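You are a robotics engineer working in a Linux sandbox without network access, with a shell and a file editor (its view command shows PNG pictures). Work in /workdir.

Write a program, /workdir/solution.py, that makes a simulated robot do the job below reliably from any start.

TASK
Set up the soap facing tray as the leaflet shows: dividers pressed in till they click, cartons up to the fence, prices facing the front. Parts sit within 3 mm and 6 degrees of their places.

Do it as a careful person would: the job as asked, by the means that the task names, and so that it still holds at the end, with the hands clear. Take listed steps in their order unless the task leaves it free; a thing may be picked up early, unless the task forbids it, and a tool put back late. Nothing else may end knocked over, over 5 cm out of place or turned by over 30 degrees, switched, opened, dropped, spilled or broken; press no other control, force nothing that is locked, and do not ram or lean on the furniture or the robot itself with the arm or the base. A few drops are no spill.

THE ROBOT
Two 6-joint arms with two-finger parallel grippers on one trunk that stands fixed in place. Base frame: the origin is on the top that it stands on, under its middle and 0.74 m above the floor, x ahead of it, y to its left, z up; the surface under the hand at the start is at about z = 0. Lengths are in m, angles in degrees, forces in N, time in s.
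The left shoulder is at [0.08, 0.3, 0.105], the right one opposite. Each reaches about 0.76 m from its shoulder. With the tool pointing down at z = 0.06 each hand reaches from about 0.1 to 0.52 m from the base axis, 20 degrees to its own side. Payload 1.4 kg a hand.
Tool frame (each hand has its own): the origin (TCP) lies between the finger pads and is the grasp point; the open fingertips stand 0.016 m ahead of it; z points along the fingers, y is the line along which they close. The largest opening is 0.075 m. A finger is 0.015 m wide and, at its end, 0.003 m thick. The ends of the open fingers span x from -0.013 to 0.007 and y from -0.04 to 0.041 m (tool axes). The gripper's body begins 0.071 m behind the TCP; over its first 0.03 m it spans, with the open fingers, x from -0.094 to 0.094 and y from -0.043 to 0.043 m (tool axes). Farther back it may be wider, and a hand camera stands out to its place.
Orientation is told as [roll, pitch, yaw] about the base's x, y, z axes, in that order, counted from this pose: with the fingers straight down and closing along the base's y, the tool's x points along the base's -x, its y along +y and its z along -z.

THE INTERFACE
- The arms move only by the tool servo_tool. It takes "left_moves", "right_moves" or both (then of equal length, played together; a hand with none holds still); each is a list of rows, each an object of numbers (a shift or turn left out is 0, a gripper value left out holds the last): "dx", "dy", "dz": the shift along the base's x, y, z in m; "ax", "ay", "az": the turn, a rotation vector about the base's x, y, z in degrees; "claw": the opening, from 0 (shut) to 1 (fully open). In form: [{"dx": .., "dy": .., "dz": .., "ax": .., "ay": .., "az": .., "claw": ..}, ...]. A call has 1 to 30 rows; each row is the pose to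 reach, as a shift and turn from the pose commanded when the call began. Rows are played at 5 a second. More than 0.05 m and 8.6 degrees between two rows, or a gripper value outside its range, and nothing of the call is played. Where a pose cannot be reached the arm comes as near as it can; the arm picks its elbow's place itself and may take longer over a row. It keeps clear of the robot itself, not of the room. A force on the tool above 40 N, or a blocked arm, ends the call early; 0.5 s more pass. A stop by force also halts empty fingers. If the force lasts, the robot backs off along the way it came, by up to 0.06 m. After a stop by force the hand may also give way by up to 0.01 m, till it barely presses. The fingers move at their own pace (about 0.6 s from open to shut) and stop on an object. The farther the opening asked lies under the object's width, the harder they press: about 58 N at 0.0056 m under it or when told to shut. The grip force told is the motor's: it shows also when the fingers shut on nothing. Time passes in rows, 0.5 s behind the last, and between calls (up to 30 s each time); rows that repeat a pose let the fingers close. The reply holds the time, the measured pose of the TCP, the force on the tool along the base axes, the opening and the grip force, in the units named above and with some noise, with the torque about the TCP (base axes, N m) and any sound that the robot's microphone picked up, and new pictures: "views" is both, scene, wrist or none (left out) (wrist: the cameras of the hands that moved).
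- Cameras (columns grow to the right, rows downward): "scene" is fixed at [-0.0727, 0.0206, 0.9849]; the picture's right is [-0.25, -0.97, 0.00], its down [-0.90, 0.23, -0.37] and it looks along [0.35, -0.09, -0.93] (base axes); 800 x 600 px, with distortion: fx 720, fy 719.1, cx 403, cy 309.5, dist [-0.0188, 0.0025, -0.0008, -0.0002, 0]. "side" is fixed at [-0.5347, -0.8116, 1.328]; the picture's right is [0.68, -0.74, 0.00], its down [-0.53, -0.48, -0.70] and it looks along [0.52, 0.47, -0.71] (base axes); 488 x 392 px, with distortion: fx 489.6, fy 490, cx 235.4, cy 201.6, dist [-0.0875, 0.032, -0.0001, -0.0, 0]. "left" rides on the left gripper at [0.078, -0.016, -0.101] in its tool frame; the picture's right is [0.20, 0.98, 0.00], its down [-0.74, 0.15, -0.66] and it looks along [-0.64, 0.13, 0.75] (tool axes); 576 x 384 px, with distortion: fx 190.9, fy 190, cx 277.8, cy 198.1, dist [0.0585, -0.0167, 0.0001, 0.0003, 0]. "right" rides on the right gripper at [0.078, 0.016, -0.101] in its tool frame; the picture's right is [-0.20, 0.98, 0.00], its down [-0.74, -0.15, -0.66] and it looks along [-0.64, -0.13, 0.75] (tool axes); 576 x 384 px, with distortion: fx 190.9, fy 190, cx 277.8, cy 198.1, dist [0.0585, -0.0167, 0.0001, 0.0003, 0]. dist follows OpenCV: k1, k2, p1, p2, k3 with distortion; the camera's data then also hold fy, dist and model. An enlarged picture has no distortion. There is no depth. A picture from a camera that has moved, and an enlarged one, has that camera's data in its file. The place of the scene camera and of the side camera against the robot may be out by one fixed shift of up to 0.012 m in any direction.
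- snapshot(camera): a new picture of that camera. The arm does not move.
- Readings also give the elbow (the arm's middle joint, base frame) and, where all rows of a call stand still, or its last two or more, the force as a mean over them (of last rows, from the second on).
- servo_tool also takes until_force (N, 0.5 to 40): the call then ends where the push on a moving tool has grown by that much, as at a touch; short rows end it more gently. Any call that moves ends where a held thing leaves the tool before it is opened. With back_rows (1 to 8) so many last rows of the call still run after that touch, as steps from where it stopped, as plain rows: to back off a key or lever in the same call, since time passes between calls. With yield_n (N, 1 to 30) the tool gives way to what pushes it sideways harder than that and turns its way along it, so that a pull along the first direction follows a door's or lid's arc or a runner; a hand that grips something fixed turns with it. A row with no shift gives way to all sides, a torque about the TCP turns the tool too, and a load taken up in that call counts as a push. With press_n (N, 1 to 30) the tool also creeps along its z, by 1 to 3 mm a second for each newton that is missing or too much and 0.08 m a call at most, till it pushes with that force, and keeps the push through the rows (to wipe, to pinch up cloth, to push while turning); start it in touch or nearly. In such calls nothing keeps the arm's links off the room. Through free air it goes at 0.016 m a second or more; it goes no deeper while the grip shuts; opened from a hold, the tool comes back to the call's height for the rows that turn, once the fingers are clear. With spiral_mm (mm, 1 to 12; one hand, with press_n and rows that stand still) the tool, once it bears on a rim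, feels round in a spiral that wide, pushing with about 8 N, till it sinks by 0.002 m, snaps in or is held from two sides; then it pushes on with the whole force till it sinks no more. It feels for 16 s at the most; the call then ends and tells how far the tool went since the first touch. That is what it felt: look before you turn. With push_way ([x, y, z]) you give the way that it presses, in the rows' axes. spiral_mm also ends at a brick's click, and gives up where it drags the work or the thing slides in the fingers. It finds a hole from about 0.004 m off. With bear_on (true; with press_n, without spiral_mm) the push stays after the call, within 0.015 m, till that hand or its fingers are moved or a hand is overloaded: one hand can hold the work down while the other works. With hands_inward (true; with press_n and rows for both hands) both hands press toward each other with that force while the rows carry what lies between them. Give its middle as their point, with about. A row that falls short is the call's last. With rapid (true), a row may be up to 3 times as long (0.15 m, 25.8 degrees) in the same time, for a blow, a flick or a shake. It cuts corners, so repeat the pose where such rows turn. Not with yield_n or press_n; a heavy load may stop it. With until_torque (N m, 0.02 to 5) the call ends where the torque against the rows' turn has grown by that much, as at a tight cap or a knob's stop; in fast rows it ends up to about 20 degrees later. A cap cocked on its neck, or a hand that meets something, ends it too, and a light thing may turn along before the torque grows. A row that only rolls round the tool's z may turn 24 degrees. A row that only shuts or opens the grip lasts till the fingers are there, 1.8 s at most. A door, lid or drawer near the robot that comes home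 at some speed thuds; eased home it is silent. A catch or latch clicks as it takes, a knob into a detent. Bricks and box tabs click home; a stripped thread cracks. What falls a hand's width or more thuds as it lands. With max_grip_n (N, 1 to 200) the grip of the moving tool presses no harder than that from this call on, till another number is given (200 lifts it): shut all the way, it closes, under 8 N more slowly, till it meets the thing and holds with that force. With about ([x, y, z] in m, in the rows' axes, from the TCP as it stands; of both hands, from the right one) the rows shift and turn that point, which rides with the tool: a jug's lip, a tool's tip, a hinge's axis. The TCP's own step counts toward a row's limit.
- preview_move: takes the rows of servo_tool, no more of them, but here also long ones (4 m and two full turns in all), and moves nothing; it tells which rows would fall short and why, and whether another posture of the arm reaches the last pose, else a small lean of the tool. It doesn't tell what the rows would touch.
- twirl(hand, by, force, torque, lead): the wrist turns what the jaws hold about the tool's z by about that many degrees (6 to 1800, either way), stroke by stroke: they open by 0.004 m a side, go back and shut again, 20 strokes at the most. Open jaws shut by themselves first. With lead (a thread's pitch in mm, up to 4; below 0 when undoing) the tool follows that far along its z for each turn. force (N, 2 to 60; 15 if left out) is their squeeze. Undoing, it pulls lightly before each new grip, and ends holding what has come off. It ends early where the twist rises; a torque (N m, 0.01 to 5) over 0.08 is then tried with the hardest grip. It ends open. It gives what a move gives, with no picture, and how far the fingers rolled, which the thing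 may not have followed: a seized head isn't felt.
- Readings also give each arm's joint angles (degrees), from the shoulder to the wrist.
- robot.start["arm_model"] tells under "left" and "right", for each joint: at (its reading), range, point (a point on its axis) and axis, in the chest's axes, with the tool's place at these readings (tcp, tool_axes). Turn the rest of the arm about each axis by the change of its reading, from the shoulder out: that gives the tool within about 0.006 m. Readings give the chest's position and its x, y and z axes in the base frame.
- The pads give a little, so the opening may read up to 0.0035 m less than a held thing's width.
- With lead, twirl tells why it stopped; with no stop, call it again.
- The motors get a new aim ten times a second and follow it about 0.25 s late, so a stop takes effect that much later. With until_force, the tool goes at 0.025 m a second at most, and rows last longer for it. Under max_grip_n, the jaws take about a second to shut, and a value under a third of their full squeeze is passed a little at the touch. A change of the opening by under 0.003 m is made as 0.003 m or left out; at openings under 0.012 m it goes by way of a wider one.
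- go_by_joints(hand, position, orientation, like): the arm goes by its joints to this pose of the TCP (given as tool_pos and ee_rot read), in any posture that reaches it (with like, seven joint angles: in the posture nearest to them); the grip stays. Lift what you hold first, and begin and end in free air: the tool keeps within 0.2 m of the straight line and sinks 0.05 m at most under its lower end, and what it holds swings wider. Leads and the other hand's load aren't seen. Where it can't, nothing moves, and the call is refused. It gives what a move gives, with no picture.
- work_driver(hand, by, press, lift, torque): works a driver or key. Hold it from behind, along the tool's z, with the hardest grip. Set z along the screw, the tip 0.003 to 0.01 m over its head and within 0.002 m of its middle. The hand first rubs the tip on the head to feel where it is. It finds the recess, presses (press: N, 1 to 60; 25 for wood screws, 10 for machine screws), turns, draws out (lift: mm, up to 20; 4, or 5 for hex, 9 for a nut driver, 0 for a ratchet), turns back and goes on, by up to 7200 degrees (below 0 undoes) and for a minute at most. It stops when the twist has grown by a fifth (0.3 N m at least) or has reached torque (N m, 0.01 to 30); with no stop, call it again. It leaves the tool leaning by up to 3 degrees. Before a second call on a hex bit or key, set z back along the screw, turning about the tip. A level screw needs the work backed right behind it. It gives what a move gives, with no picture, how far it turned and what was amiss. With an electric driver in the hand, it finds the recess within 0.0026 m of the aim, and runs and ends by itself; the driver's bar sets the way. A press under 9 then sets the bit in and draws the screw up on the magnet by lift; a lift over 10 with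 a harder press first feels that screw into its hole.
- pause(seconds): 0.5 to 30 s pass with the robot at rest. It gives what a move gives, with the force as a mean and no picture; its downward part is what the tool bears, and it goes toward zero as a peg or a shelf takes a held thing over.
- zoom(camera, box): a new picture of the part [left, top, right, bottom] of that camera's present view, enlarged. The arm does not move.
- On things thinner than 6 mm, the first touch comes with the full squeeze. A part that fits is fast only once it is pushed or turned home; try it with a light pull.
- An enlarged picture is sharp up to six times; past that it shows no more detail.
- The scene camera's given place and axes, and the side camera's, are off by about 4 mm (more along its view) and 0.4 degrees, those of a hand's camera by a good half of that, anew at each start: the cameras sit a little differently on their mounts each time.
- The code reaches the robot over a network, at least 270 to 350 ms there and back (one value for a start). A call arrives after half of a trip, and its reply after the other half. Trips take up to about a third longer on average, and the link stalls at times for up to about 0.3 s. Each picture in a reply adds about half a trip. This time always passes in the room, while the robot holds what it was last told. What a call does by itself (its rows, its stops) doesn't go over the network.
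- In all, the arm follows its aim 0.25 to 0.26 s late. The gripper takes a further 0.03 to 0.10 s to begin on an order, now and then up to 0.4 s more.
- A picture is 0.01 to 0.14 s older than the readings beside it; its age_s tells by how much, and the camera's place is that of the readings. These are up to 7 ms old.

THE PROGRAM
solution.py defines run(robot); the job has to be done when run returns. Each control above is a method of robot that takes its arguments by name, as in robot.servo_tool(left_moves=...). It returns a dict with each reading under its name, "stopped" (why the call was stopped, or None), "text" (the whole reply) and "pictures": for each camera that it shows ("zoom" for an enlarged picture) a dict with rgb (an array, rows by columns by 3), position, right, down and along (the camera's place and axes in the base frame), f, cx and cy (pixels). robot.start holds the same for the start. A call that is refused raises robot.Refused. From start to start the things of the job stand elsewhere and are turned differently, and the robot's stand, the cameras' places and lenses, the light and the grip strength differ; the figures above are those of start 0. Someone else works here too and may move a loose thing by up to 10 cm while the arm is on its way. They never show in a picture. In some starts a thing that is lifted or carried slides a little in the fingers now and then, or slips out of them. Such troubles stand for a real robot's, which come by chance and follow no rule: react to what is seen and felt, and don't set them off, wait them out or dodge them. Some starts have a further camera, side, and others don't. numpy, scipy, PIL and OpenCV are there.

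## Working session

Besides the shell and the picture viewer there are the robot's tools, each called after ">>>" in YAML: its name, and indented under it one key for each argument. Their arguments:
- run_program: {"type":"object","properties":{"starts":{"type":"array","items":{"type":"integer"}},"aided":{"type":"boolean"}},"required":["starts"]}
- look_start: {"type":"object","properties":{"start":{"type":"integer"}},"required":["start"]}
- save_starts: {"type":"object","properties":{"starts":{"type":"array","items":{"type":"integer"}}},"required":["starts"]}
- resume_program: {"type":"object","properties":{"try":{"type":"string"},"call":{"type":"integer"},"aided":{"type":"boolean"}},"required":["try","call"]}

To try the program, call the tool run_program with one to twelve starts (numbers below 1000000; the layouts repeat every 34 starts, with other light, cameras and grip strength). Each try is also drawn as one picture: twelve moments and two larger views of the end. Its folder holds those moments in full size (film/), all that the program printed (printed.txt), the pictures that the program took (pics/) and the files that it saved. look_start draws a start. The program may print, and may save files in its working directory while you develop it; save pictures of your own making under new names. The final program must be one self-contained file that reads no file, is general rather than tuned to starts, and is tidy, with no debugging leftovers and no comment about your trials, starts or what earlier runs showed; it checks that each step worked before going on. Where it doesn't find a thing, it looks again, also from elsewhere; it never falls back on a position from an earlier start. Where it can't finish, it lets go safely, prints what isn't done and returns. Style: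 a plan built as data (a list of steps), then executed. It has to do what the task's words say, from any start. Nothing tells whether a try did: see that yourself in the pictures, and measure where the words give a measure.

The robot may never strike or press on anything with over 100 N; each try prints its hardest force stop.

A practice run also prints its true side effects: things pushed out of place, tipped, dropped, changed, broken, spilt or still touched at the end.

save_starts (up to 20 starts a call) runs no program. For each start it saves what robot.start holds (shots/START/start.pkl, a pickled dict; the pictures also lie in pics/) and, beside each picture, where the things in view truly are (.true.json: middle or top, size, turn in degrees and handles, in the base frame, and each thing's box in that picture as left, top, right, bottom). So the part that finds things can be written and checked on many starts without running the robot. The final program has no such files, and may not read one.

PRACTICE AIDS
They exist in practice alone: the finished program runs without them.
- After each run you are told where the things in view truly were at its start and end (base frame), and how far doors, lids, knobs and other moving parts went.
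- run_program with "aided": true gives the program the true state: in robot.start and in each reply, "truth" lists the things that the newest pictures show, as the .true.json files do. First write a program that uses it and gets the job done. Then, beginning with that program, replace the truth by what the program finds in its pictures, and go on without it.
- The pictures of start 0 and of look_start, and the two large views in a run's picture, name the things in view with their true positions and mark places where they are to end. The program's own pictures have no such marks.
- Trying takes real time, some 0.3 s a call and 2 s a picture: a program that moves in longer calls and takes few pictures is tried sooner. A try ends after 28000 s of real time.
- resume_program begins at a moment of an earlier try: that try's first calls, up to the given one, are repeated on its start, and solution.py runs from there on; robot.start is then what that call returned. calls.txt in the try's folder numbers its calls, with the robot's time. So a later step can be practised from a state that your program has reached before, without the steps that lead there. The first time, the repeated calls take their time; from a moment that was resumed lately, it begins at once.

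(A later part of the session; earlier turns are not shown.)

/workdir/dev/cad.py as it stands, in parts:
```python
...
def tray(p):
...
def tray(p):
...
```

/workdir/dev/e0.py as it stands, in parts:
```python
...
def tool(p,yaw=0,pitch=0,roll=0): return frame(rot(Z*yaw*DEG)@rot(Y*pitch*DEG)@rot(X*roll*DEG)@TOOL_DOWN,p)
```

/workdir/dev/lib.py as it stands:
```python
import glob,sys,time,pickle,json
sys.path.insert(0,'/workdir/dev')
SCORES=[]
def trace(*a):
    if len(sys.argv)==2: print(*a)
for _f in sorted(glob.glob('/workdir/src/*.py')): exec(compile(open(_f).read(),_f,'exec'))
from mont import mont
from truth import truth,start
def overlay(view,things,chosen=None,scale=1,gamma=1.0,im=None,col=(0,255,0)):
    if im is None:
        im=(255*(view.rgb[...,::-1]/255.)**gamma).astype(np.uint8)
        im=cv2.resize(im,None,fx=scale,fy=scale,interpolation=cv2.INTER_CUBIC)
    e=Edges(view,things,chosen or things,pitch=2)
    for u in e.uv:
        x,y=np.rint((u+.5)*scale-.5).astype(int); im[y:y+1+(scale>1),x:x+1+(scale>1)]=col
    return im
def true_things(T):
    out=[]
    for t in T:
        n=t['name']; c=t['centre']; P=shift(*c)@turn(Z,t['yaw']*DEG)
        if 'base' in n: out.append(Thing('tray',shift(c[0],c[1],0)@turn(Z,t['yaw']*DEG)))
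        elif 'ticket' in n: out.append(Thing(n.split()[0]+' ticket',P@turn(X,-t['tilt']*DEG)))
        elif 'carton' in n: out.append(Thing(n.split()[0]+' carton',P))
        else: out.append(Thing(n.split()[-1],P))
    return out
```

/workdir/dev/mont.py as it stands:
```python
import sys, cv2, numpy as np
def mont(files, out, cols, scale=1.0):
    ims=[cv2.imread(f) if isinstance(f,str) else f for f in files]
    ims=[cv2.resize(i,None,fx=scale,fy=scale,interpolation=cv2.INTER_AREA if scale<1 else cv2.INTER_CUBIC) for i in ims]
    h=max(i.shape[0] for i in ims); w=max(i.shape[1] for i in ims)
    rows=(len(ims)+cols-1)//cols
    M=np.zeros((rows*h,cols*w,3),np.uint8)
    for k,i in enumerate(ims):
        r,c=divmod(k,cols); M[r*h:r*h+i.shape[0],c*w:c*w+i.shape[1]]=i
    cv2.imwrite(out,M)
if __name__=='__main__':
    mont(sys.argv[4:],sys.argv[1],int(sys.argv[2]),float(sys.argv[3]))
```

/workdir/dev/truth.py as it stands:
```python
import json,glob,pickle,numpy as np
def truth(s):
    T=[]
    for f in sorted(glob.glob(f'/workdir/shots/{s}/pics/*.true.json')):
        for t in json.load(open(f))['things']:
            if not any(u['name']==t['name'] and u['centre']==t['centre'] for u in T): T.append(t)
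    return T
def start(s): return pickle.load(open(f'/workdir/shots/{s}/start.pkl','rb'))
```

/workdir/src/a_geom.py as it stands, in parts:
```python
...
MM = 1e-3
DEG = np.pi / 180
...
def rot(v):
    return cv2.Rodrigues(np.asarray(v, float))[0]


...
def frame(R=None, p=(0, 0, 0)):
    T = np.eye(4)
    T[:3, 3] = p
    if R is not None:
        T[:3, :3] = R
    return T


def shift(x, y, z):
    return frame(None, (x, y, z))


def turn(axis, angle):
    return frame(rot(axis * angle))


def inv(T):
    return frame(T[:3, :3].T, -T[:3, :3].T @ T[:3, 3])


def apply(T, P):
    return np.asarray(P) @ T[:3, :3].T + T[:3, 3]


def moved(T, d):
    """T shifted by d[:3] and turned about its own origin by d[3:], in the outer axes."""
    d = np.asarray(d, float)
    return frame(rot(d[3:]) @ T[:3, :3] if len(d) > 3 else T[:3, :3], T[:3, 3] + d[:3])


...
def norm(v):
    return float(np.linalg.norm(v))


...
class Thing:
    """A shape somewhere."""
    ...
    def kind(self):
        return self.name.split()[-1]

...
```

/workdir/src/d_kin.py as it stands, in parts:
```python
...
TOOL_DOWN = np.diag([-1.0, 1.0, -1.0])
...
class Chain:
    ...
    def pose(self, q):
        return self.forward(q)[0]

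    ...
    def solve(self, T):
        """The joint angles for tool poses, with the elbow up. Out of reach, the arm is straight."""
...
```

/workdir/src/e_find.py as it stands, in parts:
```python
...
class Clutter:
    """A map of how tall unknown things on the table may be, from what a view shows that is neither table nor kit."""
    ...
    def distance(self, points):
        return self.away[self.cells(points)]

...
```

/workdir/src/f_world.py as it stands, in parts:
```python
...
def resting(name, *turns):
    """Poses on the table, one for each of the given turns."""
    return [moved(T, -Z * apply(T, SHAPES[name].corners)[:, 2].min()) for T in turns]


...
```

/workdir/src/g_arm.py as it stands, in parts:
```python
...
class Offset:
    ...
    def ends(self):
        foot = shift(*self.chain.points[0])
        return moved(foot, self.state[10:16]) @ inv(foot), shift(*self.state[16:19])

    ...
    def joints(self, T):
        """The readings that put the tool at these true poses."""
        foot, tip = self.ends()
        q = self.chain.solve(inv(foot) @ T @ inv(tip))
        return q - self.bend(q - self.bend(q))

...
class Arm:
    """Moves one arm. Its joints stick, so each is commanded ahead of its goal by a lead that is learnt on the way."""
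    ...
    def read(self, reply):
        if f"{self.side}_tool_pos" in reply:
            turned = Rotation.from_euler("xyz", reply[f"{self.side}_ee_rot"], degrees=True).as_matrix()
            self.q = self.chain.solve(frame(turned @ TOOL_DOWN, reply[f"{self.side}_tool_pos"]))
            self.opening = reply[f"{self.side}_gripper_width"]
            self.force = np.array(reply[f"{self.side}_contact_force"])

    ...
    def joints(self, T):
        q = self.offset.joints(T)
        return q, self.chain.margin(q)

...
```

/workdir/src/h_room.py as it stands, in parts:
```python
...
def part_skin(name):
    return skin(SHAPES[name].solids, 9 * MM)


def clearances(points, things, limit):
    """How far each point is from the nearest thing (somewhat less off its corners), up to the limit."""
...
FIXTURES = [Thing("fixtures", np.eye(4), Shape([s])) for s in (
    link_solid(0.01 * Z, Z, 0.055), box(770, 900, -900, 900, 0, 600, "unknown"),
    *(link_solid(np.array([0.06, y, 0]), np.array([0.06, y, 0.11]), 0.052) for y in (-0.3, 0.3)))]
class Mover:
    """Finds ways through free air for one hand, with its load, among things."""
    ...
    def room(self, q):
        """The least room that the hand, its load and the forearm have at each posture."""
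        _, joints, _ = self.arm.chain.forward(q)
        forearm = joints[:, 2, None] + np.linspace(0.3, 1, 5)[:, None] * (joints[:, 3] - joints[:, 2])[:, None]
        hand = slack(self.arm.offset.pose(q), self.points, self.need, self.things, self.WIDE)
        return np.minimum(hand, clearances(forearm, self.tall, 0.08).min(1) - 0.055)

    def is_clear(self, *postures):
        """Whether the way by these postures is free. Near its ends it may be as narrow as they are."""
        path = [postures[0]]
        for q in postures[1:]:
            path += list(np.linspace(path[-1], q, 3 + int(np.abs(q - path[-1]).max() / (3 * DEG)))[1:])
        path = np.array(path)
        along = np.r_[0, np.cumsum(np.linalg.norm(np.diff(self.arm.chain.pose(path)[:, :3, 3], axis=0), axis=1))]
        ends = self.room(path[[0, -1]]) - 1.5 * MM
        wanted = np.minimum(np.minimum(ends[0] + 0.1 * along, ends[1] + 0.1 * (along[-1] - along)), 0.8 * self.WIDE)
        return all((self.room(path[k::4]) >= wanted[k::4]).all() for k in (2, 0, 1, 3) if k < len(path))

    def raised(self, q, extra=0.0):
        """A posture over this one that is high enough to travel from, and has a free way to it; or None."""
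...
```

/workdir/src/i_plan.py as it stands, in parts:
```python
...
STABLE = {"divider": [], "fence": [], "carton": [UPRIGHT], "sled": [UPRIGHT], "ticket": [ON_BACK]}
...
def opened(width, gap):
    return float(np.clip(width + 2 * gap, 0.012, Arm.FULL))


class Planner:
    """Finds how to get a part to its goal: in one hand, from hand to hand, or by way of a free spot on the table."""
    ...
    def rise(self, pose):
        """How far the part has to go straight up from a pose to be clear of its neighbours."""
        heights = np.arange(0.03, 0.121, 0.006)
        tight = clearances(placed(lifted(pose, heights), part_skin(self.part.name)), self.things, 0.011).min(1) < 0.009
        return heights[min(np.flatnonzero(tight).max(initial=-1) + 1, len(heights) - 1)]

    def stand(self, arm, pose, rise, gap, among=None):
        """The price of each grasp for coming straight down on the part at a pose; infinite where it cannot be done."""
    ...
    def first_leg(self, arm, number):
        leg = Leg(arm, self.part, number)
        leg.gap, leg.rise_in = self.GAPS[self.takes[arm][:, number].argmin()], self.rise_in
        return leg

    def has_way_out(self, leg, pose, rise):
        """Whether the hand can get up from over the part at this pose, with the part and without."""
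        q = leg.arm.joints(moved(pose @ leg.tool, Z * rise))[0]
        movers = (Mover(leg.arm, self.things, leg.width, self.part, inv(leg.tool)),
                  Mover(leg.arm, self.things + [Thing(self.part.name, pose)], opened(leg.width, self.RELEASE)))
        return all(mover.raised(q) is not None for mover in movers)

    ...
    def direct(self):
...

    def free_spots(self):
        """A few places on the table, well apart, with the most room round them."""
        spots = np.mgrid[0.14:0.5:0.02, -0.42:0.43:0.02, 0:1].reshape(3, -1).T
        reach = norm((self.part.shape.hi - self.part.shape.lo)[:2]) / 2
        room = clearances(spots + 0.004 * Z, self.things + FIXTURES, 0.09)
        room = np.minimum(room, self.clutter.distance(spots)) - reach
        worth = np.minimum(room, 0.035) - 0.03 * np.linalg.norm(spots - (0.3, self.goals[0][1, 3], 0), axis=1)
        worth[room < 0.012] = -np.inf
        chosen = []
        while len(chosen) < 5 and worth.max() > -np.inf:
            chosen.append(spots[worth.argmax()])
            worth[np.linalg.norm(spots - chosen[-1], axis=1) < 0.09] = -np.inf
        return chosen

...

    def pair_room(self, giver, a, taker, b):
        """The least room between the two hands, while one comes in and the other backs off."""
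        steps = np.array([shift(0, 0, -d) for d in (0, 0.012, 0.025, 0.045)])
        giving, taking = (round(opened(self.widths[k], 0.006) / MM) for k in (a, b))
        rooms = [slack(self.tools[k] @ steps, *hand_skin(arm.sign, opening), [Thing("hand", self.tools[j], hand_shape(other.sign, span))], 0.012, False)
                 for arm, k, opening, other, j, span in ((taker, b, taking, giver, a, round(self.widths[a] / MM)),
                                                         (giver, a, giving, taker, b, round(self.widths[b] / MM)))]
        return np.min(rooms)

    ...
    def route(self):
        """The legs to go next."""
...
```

```bash
cd /workdir/dev; cat > t_plan.py <<'E'
from lib import *
def park(a): return a.chain.solve(shift(.06,.3*a.sign,0)@turn(Z,105*DEG*a.sign)@frame(rot(Y*-30*DEG)@TOOL_DOWN,[.25,0,.25]))
def load(s):
    L,cl=pickle.load(open(f'/workdir/parked/w{s}.pkl','rb')); things=[Thing(n,p) for n,p in L]; C=Clutter()
    if cl: C.__dict__.update(cl)
    arms=[Arm(None,start(s),h) for h in('left','right')]
    for a in arms: a.q=park(a)
    return things,C,arms
if __name__=='__main__':
  for s in map(int,sys.argv[1:]):
    things,C,arms=load(s); tray=[t for t in things if t.name=='tray'][0]; done=[]; msg=''; t0=time.time()
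    for name,at in PLAN:
        goal=tray.pose@shift(*np.array(at)*MM); free=[t for t in things if t.name==name and t not in done]
        if not free: msg+=' none'; continue
        P=min((Planner(arms,things,C,p,goal,[]) for p in free),key=lambda P:P.direct()[0]); part=P.part; msg+=' '+part.kind[0]+':'
        for k in range(3):
            try: legs=P.route()
            except Trouble as e: msg+='FAIL'; break
            msg+=''.join(l.arm.side[0].upper() for l in legs)+f'{P.price:.1f}'
            for l in legs: trace(name,l.arm.side,'w',l.width,'gap',l.gap,'rise',l.rise_in,l.rise_out,'tool z',np.round(l.tool[:3,2],2),'at',np.round(l.tool[:3,3]*1000),'to',np.round(l.to[:3,3],3),np.round((l.to@l.tool)[:3,2],2))
            part.pose=legs[-1].to
            if norm(part.place-goal[:3,3])<.001: break
            msg+='>'; P=Planner(arms,things,C,part,goal,[])
        part.pose=goal; done.append(part)
    print(s,f'{time.time()-t0:.0f}s',msg,flush=True)
E
export OMP_NUM_THREADS=1 OPENBLAS_NUM_THREADS=1; python t_plan.py 0
```

```text
divider left w 0.004 gap 0.009 rise 0.03 0.036 tool z [ 0.    0.17 -0.98] at [ 0. -1. 15.] to [0.388 0.083 0.033] [ 0.17 -0.   -0.98]
divider left w 0.004 gap 0.009 rise 0.03 0.03 tool z [ 0.    0.17 -0.98] at [ 0. 23. 15.] to [0.387 0.013 0.033] [ 0.17 -0.   -0.98]
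divider left w 0.004 gap 0.009 rise 0.03 0.03 tool z [ 0.    0.34 -0.94] at [ 0. 22. 15.] to [ 0.386 -0.057  0.033] [ 0.34 -0.01 -0.94]
divider left w 0.004 gap 0.009 rise 0.03 None tool z [ 0.   -0.5  -0.87] at [ 0. 27. 15.] to [0.384 0.082 0.134] [ 0.3  -0.58 -0.76]
divider right w 0.004 gap None rise None 0.036 tool z [ 0.    0.77 -0.64] at [  0. -26.  12.] to [ 0.385 -0.127  0.033] [ 0.77 -0.01 -0.64]
sled left w 0.042 gap 0.009 rise 0.03 0.03 tool z [ 0.    0.17 -0.98] at [ 0. 53. 22.] to [0.363 0.048 0.037] [ 0.17 -0.   -0.98]
sled left w 0.042 gap 0.009 rise 0.03 0.03 tool z [ 0.    0.17 -0.98] at [ 0. 53. 22.] to [0.38  0.3   0.027] [ 0.17 -0.   -0.98]
sled left w 0.042 gap 0.009 rise 0.03 0.03 tool z [ 0.    0.17 -0.98] at [ 0. 53. 22.] to [0.38  0.3   0.027] [ 0.17 -0.   -0.98]
sled left w 0.042 gap 0.009 rise 0.03 0.03 tool z [ 0.    0.17 -0.98] at [ 0. 53. 22.] to [0.38  0.3   0.027] [ 0.17 -0.   -0.98]
sled left w 0.042 gap 0.009 rise 0.03 0.03 tool z [ 0.  0. -1.] at [ 0. 55. 21.] to [0.36  0.32  0.027] [ 0.  0. -1.]
sled left w 0.042 gap 0.009 rise 0.03 0.03 tool z [ 0.    0.77 -0.64] at [ 0. 40. 25.] to [ 0.361 -0.092  0.037] [ 0.77 -0.01 -0.64]
fence right w 0.004 gap 0.009 rise 0.03 0.041999999999999996 tool z [-0.34  0.   -0.94] at [16.  0. 15.] to [ 0.334 -0.021  0.027] [ 0.01  0.34 -0.94]
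pink ticket right w 0.048 gap 0.009 rise 0.03 None tool z [0.   0.98 0.17] at [  0. -13.  -8.] to [ 0.337 -0.102  0.135] [ 0.2   0.59 -0.78]
pink ticket left w 0.010400000000000001 gap None rise None 0.036 tool z [ 0.17  0.   -0.98] at [-2.  0. 18.] to [0.335 0.049 0.04 ] [-0.   -0.17 -0.98]
green ticket left w 0.048 gap 0.009 rise 0.03 None tool z [ 0.    0.98 -0.17] at [  0. -13.  -4.] to [0.433 0.081 0.14 ] [ 0.27 -0.57 -0.77]
green ticket right w 0.010400000000000001 gap None rise None 0.036 tool z [-0.17  0.   -0.98] at [ 2.  0. 18.] to [ 0.334 -0.021  0.04 ] [ 0.    0.17 -0.98]
yellow ticket left w 0.048 gap 0.009 rise 0.03 None tool z [0. 1. 0.] at [  0. -12.  -6.] to [0.388 0.039 0.139] [ 0.15 -0.68 -0.72]
yellow ticket right w 0.010400000000000001 gap None rise None 0.036 tool z [-0.17  0.   -0.98] at [ 2.  0. 18.] to [ 0.332 -0.091  0.04 ] [ 0.    0.17 -0.98]
pink carton left w 0.05 gap 0.009 rise 0.03 0.05399999999999999 tool z [ 0.    0.34 -0.94] at [ 0. -2. 29.] to [0.356 0.048 0.05 ] [ 0.34 -0.01 -0.94]
green carton right w 0.05 gap 0.009 rise 0.03 0.05399999999999999 tool z [ 0.    0.34 -0.94] at [ 0. -2. 29.] to [ 0.355 -0.022  0.05 ] [ 0.34 -0.01 -0.94]
yellow carton right w 0.05 gap 0.009 rise 0.03 0.05399999999999999 tool z [ 0.   -0.17 -0.98] at [ 0.  1. 29.] to [ 0.354 -0.092  0.05 ] [ 0.17 -0.   -0.98]
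pink carton right w 0.05 gap 0.009 rise 0.03 0.08399999999999999 tool z [ 0.    0.5  -0.87] at [ 0. -3. 29.] to [0.387 0.048 0.05 ] [ 0.5  -0.01 -0.87]
green carton right w 0.05 gap 0.009 rise 0.03 0.08399999999999999 tool z [ 0.    0.34 -0.94] at [ 0. -2. 29.] to [ 0.386 -0.022  0.05 ] [ 0.34 -0.01 -0.94]
yellow carton right w 0.05 gap 0.009 rise 0.03 0.08399999999999999 tool z [ 0.    0.34 -0.94] at [ 0. -2. 29.] to [ 0.385 -0.092  0.05 ] [ 0.34 -0.01 -0.94]
0 15s  d:L0.4 d:L0.6 d:L1.1 d:LR6.0 s:L0.6 s:L2.5>L2.5>L2.5> s:L2.8>L3.0 f:R0.8 t:RL2.3 t:LR2.2 t:LR2.2 c:L0.6 c:R0.6 c:R0.5 c:R1.1 c:R0.8 c:R0.6
```

```bash
cd /workdir/dev; export OMP_NUM_THREADS=1 OPENBLAS_NUM_THREADS=1; cat > t_dbg.py <<'E'
from t_plan import *
things,C,arms=load(0); tray=[t for t in things if t.name=='tray'][0]
for (name,at),p in zip(PLAN[:4],[t for t in things if t.name=='divider']): p.pose=tray.pose@shift(*np.array(at)*MM)
part=[t for t in things if t.name=='sled'][1]
for k in (5,6):
  P=Planner(arms,things,C,part,tray.pose@shift(*np.array(PLAN[k][1])*MM),[])
  for a in arms:
    pr=P.puts[a].min(0); print(a.side,np.round(np.sort(pr)[:5],2))
    for n in np.argsort(pr)[:3]:
        leg=Leg(a,part,n); pose=P.goals[0]; q=a.joints(moved(pose@leg.tool,Z*P.rise_out))[0]
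        for m in (Mover(a,P.things,leg.width,part,inv(leg.tool)),Mover(a,P.things+[Thing('sled',pose)],opened(leg.width,.0035))):
            print(np.round(leg.tool[:3,2],2),leg.width,np.round(q/DEG),m.room(q[None]),m.raised(q))
print([(t.name,np.round(t.place,3)) for t in things if t.name in('leaflet','tray')])
E
python t_dbg.py
```

```text
left [0.47 0.53 0.57 0.67 0.71]
[ 0.34  0.   -0.94] 0.0049999999999999975 [ 41.  44.  51.  72.  75. -49.] [0.00999223] None
[ 0.34  0.   -0.94] 0.0049999999999999975 [ 41.  44.  51.  72.  75. -49.] [0.0080412] [ 0.70693097  0.82331213  0.6616692   1.42912355  1.30376255 -0.85060772]
[ 0.    0.34 -0.94] 0.042 [ 44.  42.  54.  68. 103.  41.] [0.00998903] None
[ 0.    0.34 -0.94] 0.042 [ 44.  42.  54.  68. 103.  41.] [0.01144649] [0.76024728 0.78702917 0.72926506 1.36339814 1.80427765 0.71191934]
[ 0.5   0.   -0.87] 0.0049999999999999975 [ 37.  36.  67.  58.  66. -49.] [0.0099973] None
[ 0.5   0.   -0.87] 0.0049999999999999975 [ 37.  36.  67.  58.  66. -49.] [0.00804929] [ 0.654472    0.63902031  1.01019541  1.16162539  1.15719028 -0.86374343]
right [0.44 0.51 0.53 0.56 0.57]
[-0.34  0.   -0.94] 0.0049999999999999975 [ 36.  35.  66.  67.  74. -51.] [0.00996737] None
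[-0.34  0.   -0.94] 0.0049999999999999975 [ 36.  35.  66.  67.  74. -51.] [0.008017] [ 0.63010419  0.63924038  0.9785416   1.30772473  1.29448734 -0.89311977]
[ 0.    0.34 -0.94] 0.042 [ 39.  34.  69.  62. 103.  39.] [0.00997792] None
[ 0.    0.34 -0.94] 0.042 [ 39.  34.  69.  62. 103.  39.] [0.01145859] [0.6867138  0.60238697 1.04211361 1.22650971 1.7939761  0.67360936]
[-0.17  0.   -0.98] 0.0049999999999999975 [ 39.  44.  51.  78.  82. -49.] [0.0099672] None
[-0.17  0.   -0.98] 0.0049999999999999975 [ 39.  44.  51.  78.  82. -49.] [0.00802175] [ 0.68503971  0.64750223  0.96221857  1.31384726  1.44046611 -0.86122818]
left [0.59 0.71 0.72 0.8  0.87]
[ 0.5   0.   -0.87] 0.0049999999999999975 [ 44.  49.  44.  65.  69. -43.] [0.00999828] None
[ 0.5   0.   -0.87] 0.0049999999999999975 [ 44.  49.  44.  65.  69. -43.] [0.00804666] [ 0.76608912  0.73098628  0.89007145  1.04052682  1.18960989 -0.74725965]
[ 0.    0.64 -0.77] 0.042 [ 55.  40.  61.  53. 122.  47.] [0.00998603] None
[ 0.    0.64 -0.77] 0.042 [ 55.  40.  61.  53. 122.  47.] [0.015] [0.96781389 0.71430548 0.94370495 1.02974201 2.12119209 0.82016041]
[ 0.    0.5  -0.87] 0.042 [ 52.  51.  40.  69. 113.  47.] [0.00998842] None
[ 0.    0.5  -0.87] 0.042 [ 52.  51.  40.  69. 113.  47.] [0.01143856] [0.90835285 0.76026118 0.82919787 1.09830235 1.97680807 0.81670301]
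right [0.37 0.43 0.43 0.5  0.57]
[-0.17  0.   -0.98] 0.0049999999999999975 [ 32.  32.  71.  72.  82. -57.] [0.00996327] [ 0.56274143  0.16635612  1.44345814  1.12190249  1.43600621 -0.98647024]
[-0.17  0.   -0.98] 0.0049999999999999975 [ 32.  32.  71.  72.  82. -57.] [0.00802146] [ 0.55596147  0.56975223  1.08482801  1.39168466  1.42438134 -0.99042444]
[-0.34  0.   -0.94] 0.0049999999999999975 [ 28.  26.  79.  64.  73. -59.] [0.00996336] [ 0.4830705   0.08123307  1.56933783  1.00290722  1.25387472 -1.03932083]
[-0.34  0.   -0.94] 0.0049999999999999975 [ 28.  26.  79.  64.  73. -59.] [0.00801611] [ 0.49097252  0.46629411  1.24508071  1.25489866  1.26738541 -1.03553962]
[ 0.    0.17 -0.98] 0.042 [29. 32. 71. 69. 95. 30.] [0.00997361] [0.50797721 0.16749339 1.44378323 1.06505605 1.65138702 0.52086258]
[ 0.    0.17 -0.98] 0.042 [29. 32. 71. 69. 95. 30.] [0.01145298] [0.51204712 0.57062734 1.08548529 1.33448303 1.65853237 0.52281374]
[('tray', array([ 0.383, -0.022,  0.   ])), ('leaflet', array([0.556, 0.094, 0.   ]))]
```

```bash
cd /workdir; python - <<'E'
p='src/i_plan.py'; s=open(p).read()
s=s.replace("self.things, 0.011).min(1) < 0.009","self.things, 0.015).min(1) < 0.0135")
a=s.index('    def free_spots'); b=s.index('    def pair_room')
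s=s[:a]+'''    def free_poses(self):
        """Ways to set the part down on the table with room round it: for each turn, the best few places well apart."""
        spots = np.mgrid[0.13:0.52:0.015, -0.45:0.46:0.015, 0:1].reshape(3, -1).T
        room = np.minimum(clearances(spots + 0.004 * Z, self.things + FIXTURES, 0.05), self.clutter.distance(spots))
        spots, poses = spots[room > 0.026], []
        for rest in resting(self.part.name, *STABLE[self.part.kind]) if len(spots) else ():
            for yaw in np.arange(0, 360, 30) * DEG:
                pose = turn(Z, yaw) @ rest
                points = spots[:, None] + apply(pose, part_skin(self.part.name)[::3]) * (1, 1, 0) + 0.004 * Z
                room = np.minimum(clearances(points, self.things + FIXTURES, 0.03), self.clutter.distance(points)).min(1)
                worth = np.where(room > 0.014, room - 0.06 * np.linalg.norm(spots - (0.28, self.goals[0][1, 3] / 2, 0), axis=1), -np.inf)
                for _ in range(5):
                    if worth.max() > -np.inf:
                        poses.append(moved(pose, spots[worth.argmax()]))
                        worth[np.linalg.norm(spots - spots[worth.argmax()], axis=1) < 0.09] = -np.inf
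        return poses

    def by_table(self):
        options = []
        takes, puts = ([prices[arm].min(0) for arm in self.arms] for prices in (self.takes, self.puts))
        for pose in self.free_poses():
            firsts = [p + self.stand(arm, pose, 0.036, self.RELEASE, p < p.min() + 0.8) for arm, p in zip(self.arms, takes)]
            if np.min(firsts) < np.inf:
                second = min((p + self.prices + self.stand(arm, pose, 0.036, self.GAPS[0], p < p.min() + 0.8)).min() for arm, p in zip(self.arms, puts))
                k, number = np.unravel_index(np.argmin(firsts), np.shape(firsts))
                options.append((firsts[k][number] + second + 1.5, len(options), k, number, pose))
        for price, _, k, number, pose in sorted(options)[:6]:
            leg = self.first_leg(self.arms[k], number)
            leg.to, leg.rise_out = pose, self.rise(pose)
            if price < np.inf and self.has_way_out(leg, self.part.pose, self.rise_in) and self.has_way_out(leg, pose, leg.rise_out):
                return price, [leg]
        return np.inf, None

'''+s[b:]
open(p,'w').write(s)
p='src/h_room.py'; s=open(p).read()
s=s.replace("wanted = np.minimum(np.minimum(ends[0] + 0.1 * along, ends[1] + 0.1 * (along[-1] - along)), 0.8 * self.WIDE)",
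"wanted = np.minimum((ends + 0.1 * (np.c_[along, along[-1] - along] - 0.02).clip(0)).min(1), 0.7 * self.WIDE)")
open(p,'w').write(s)
E
cd dev; export OMP_NUM_THREADS=1 OPENBLAS_NUM_THREADS=1; (python t_plan.py $(seq 0 16) > ../v/f1.txt 2>&1 & python t_plan.py $(seq 17 33) > ../v/f2.txt 2>&1; wait); cat ../v/f1.txt ../v/f2.txt
```

```text
0 10s  d:L0.4 d:L0.6 d:L1.1 d:LR6.0 s:L0.7 s:L0.8 s:L2.3>R0.7 f:R0.8 t:RL2.3 t:LR2.2 t:LR2.2 c:L0.6 c:R0.6 c:R0.5 c:R1.2 c:R0.9 c:R0.6
1 9s  d:L0.4 d:L0.4 d:L1.5 d:FAIL s:L0.7 s:L1.0 s:L2.4>R0.6 f:R1.1 t:RL2.3 t:RL2.3 t:LR2.2 c:L0.7 c:R0.6 c:R0.5 c:R1.0 c:R0.8 c:R0.6
2 9s  d:L0.4 d:L0.4 d:L0.4 d:L0.5 s:L0.7 s:L0.7 s:L1.1 f:L0.6 t:LR3.5 t:RL2.2 t:LR2.2 c:L0.7 c:R1.0 c:R0.7 c:R3.5>L0.6 c:R1.5 c:R2.7>L0.8
3 8s  d:L0.4 d:L0.4 d:L0.5 d:L1.0 s:L0.7 s:L0.8 s:L2.4>R0.6 f:R1.1 t:R1.6 t:LR2.2 t:RL2.3 c:R1.0 c:R0.6 c:R0.6 c:R1.5 c:R1.1 c:R0.7
4 8s  d:L0.4 d:L0.4 d:L0.5 d:LR8.4 s:L0.7 s:L0.8 s:L1.4 f:R1.0 t:RL2.2 t:RL4.2 t:LR2.2 c:L0.9 c:R0.6 c:R0.6 c:R1.8 c:R0.9 c:R0.9
5 9s  d:L0.4 d:L0.4 d:L0.4 d:L0.6 s:L0.5 s:L1.0 s:L5.6>R0.7 f:L0.8 t:RL2.2 t:RL2.3 t:RL2.3 c:L0.7 c:L0.9 c:R0.6 c:R2.9>L0.6 c:R1.5 c:R0.9
6 8s  d:L0.4 d:L0.4 d:L0.4 d:L0.8 s:L0.5 s:L0.7 s:L1.0 f:L0.6 t:RL4.4 t:RL4.2 t:LR2.2 c:L0.5 c:L0.7 c:R0.8 c:R2.7>L0.6 c:R1.9 c:R1.0
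7 9s  d:R0.4 d:R0.4 d:R0.4 d:R0.5 s:R1.1 s:L2.5>R0.5 s:R2.5>R0.5 f:R0.6 t:FAIL t:LR2.4 t:LR2.6 c:R0.5 c:R0.5 c:R0.6 c:R2.8>R0.6 c:R0.6 c:R0.7
8 7s  d:L0.4 d:L0.4 d:L0.4 d:L0.7 s:L0.5 s:L0.7 s:L1.1 f:L0.8 t:RL2.2 t:LR2.3 t:LR2.5 c:L0.7 c:L0.7 c:R0.7 c:L1.5 c:R1.5 c:R1.0
9 8s  d:L0.4 d:L0.4 d:L0.6 d:FAIL s:L0.7 s:L0.8 s:L1.1 f:R0.9 t:RL3.1 t:RL2.3 t:RL2.3 c:R0.9 c:R0.6 c:R0.5 c:R1.5 c:R1.0 c:R0.9
10 8s  d:L0.4 d:L0.4 d:L0.6 d:L2.4 s:L0.7 s:L0.8 s:L2.5>R0.5 f:R1.0 t:RL4.3 t:LR2.2 t:LR2.2 c:L0.8 c:R0.6 c:R0.5 c:R1.1 c:R0.8 c:R0.6
11 8s  d:L0.4 d:L0.4 d:L0.4 d:L0.5 s:L0.7 s:L1.1 s:L0.7 f:L0.7 t:RL5.7 t:RL2.3 t:RL2.2 c:L0.6 c:R1.0 c:R0.8 c:L2.2 c:L1.5 c:R2.7>L0.8
12 7s  d:L0.4 d:L0.4 d:L0.5 d:LR5.9 s:L0.7 s:L0.7 s:L1.1 f:R1.3 t:RL2.4 t:LR2.9 t:RL2.3 c:R1.0 c:R0.7 c:R0.6 c:R1.6 c:R1.0 c:R0.9
13 9s  d:L0.4 d:L0.4 d:LR5.8 d:LR6.0 s:L0.7 s:L1.1 s:L1.7 f:L1.4 t:RL2.4 t:RL2.6 t:LR2.9 c:R0.8 c:R0.6 c:R0.5 c:R1.1 c:R0.9 c:R0.9
14 8s  d:L0.4 d:L0.4 d:L0.6 d:FAIL s:L0.6 s:L0.9 s:L2.5>R0.7 f:R1.3 t:RL4.3 t:RL4.8 t:RL2.2 c:L0.7 c:R0.7 c:R0.6 c:L2.3 c:R1.0 c:R0.7
15 8s  d:L0.4 d:L0.4 d:L1.2 d:FAIL s:L0.6 s:L0.7 s:L1.9 f:L0.9 t:RL2.2 t:LR2.5 t:LR2.2 c:R0.9 c:R0.6 c:R0.5 c:R1.6 c:R0.9 c:R0.9
16 6s  d:L0.4 d:L0.4 d:L0.4 d:L0.5 s:L0.5 s:L0.6 s:L0.8 f:L0.9 t:RL2.8 t:R2.5 t:L2.5 c:L0.8 c:R1.0 c:R0.6 c:L1.5 c:R1.5 c:R1.0
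17 10s  d:L0.4 d:L0.4 d:L0.4 d:L0.6 s:L0.6 s:L0.9 s:L2.5>R0.6 f:R0.6 t:LR2.2 t:LR2.3 t:RL2.3 c:R1.0 c:R0.7 c:R0.6 c:R1.5 c:R1.0 c:R0.7
18 8s  d:L0.4 d:L0.4 d:L0.5 d:L0.9 s:L1.0 s:L2.4 s:FAIL f:L0.9 t:RL2.2 t:LR2.2 t:LR2.2 c:L0.7 c:R0.6 c:R0.9 c:R1.3 c:R0.9 c:R2.8>R0.7
19 8s  d:L0.4 d:L0.4 d:L1.6 d:LR5.8 s:L0.7 s:L0.7 s:L1.0 f:L1.0 t:LR4.9 t:RL2.3 t:RL2.3 c:R0.8 c:R0.7 c:R0.5 c:R2.7>L0.7 c:R1.0 c:L1.3
20 7s  d:L0.4 d:L0.4 d:L0.6 d:R1.3 s:L0.7 s:L0.9 s:FAIL f:R0.7 t:RL3.4 t:LR2.3 t:LR2.2 c:L0.7 c:R0.6 c:R0.5 c:R1.0 c:R0.8 c:R0.7
21 6s  d:L0.4 d:L0.4 d:L0.5 d:L0.9 s:FAIL s:FAIL s:FAIL f:R1.1 t:LR2.3 t:FAIL t:LR3.7 c:R0.9 c:R0.6 c:R0.6 c:R1.3 c:R0.9 c:R0.7
22 8s  none none none none s:L0.3 s:L0.4 s:L0.5 f:L0.6 t:LR2.6 t:RL2.2 t:LR2.2 c:L0.8 c:L0.9 c:R0.7 c:R2.7>L0.6 c:R1.7 c:R1.1
23 9s  d:L0.4 d:L0.4 d:L0.4 d:L0.5 s:L0.5 s:L0.6 s:L0.8 f:L0.6 t:LR2.5 t:RL2.2 t:LR2.2 c:L0.6 c:L0.7 c:R0.7 c:R2.8>L0.6 c:R1.5 c:R1.1
24 7s  d:L0.4 d:L0.4 d:L0.5 d:L0.9 s:L0.7 s:L1.0 s:L1.0 f:L0.9 t:RL2.3 t:FAIL t:RL2.3 c:R1.0 c:R0.6 c:R0.6 c:R1.5 c:R1.0 c:R0.7
25 8s  d:L0.4 d:L0.4 d:L0.6 d:L1.1 s:L0.7 s:L1.0 s:L2.6>R0.6 f:R0.9 t:RL2.3 t:RL4.0 t:LR3.6 c:R0.8 c:R0.6 c:R0.6 c:R1.2 c:R0.9 c:R2.7>R0.7
26 8s  d:L0.4 d:L0.4 d:L0.6 d:L1.5 s:L0.7 s:L0.9 s:L1.9 f:L0.9 t:RL2.2 t:LR2.2 t:RL2.5 c:R0.7 c:R0.6 c:R0.5 c:R1.0 c:R0.7 c:R0.7
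27 8s  d:L0.4 d:L0.4 d:L0.5 d:R1.0 s:L0.7 s:L0.8 s:L2.8>R0.6 f:L1.0 t:LR2.2 t:RL5.6 t:RL2.3 c:R0.9 c:R0.6 c:R0.5 c:R1.4 c:R0.9 c:R0.8
28 5s  d:L0.4 d:L0.4 d:L0.4 d:L0.5 s:L0.5 s:L0.6 none f:L0.6 t:LR4.0 t:R2.3 t:R3.0 c:L0.7 c:L0.7 c:R0.6 c:L2.1 c:L1.5 c:R0.9
29 8s  d:L0.4 d:L0.4 d:L0.5 d:L0.9 s:L0.6 s:L0.7 s:L2.5>R0.7 f:R1.1 t:RL2.9 t:LR2.2 t:LR2.2 c:L0.8 c:R0.6 c:R0.6 c:R1.6 c:R0.9 c:R0.7
30 7s  d:L0.4 d:L0.4 d:L0.4 d:L0.5 s:L0.6 s:L0.7 s:L0.7 f:L0.7 t:LR3.8 t:RL3.4 t:RL4.1 c:L0.6 c:L1.0 c:R0.7 c:L6.1>L0.6 c:R1.5 c:R1.0
31 10s  d:L0.4 d:L0.4 d:L0.5 d:L1.1 s:L0.7 s:L1.1 s:L2.3>R0.5 f:R0.9 t:RL2.2 t:LR2.2 t:RL2.3 c:R0.8 c:R0.6 c:R0.5 c:R1.1 c:R0.8 c:R0.6
32 7s  d:L0.4 d:L0.4 d:L0.4 d:L0.4 s:L0.5 s:L0.8 s:L1.0 f:L1.0 t:RL2.6 t:RL2.3 t:LR2.6 c:L0.8 c:L1.2 c:R0.9 c:L1.5 c:R2.2 c:R1.5
33 8s  d:L0.4 d:L0.4 d:L0.4 d:L0.5 s:L0.5 s:L0.7 s:L1.0 f:L0.7 t:RL2.6 t:FAIL t:RL2.3 c:L0.6 c:L0.6 c:L0.7 c:L1.5 c:R2.1 c:R1.0
```

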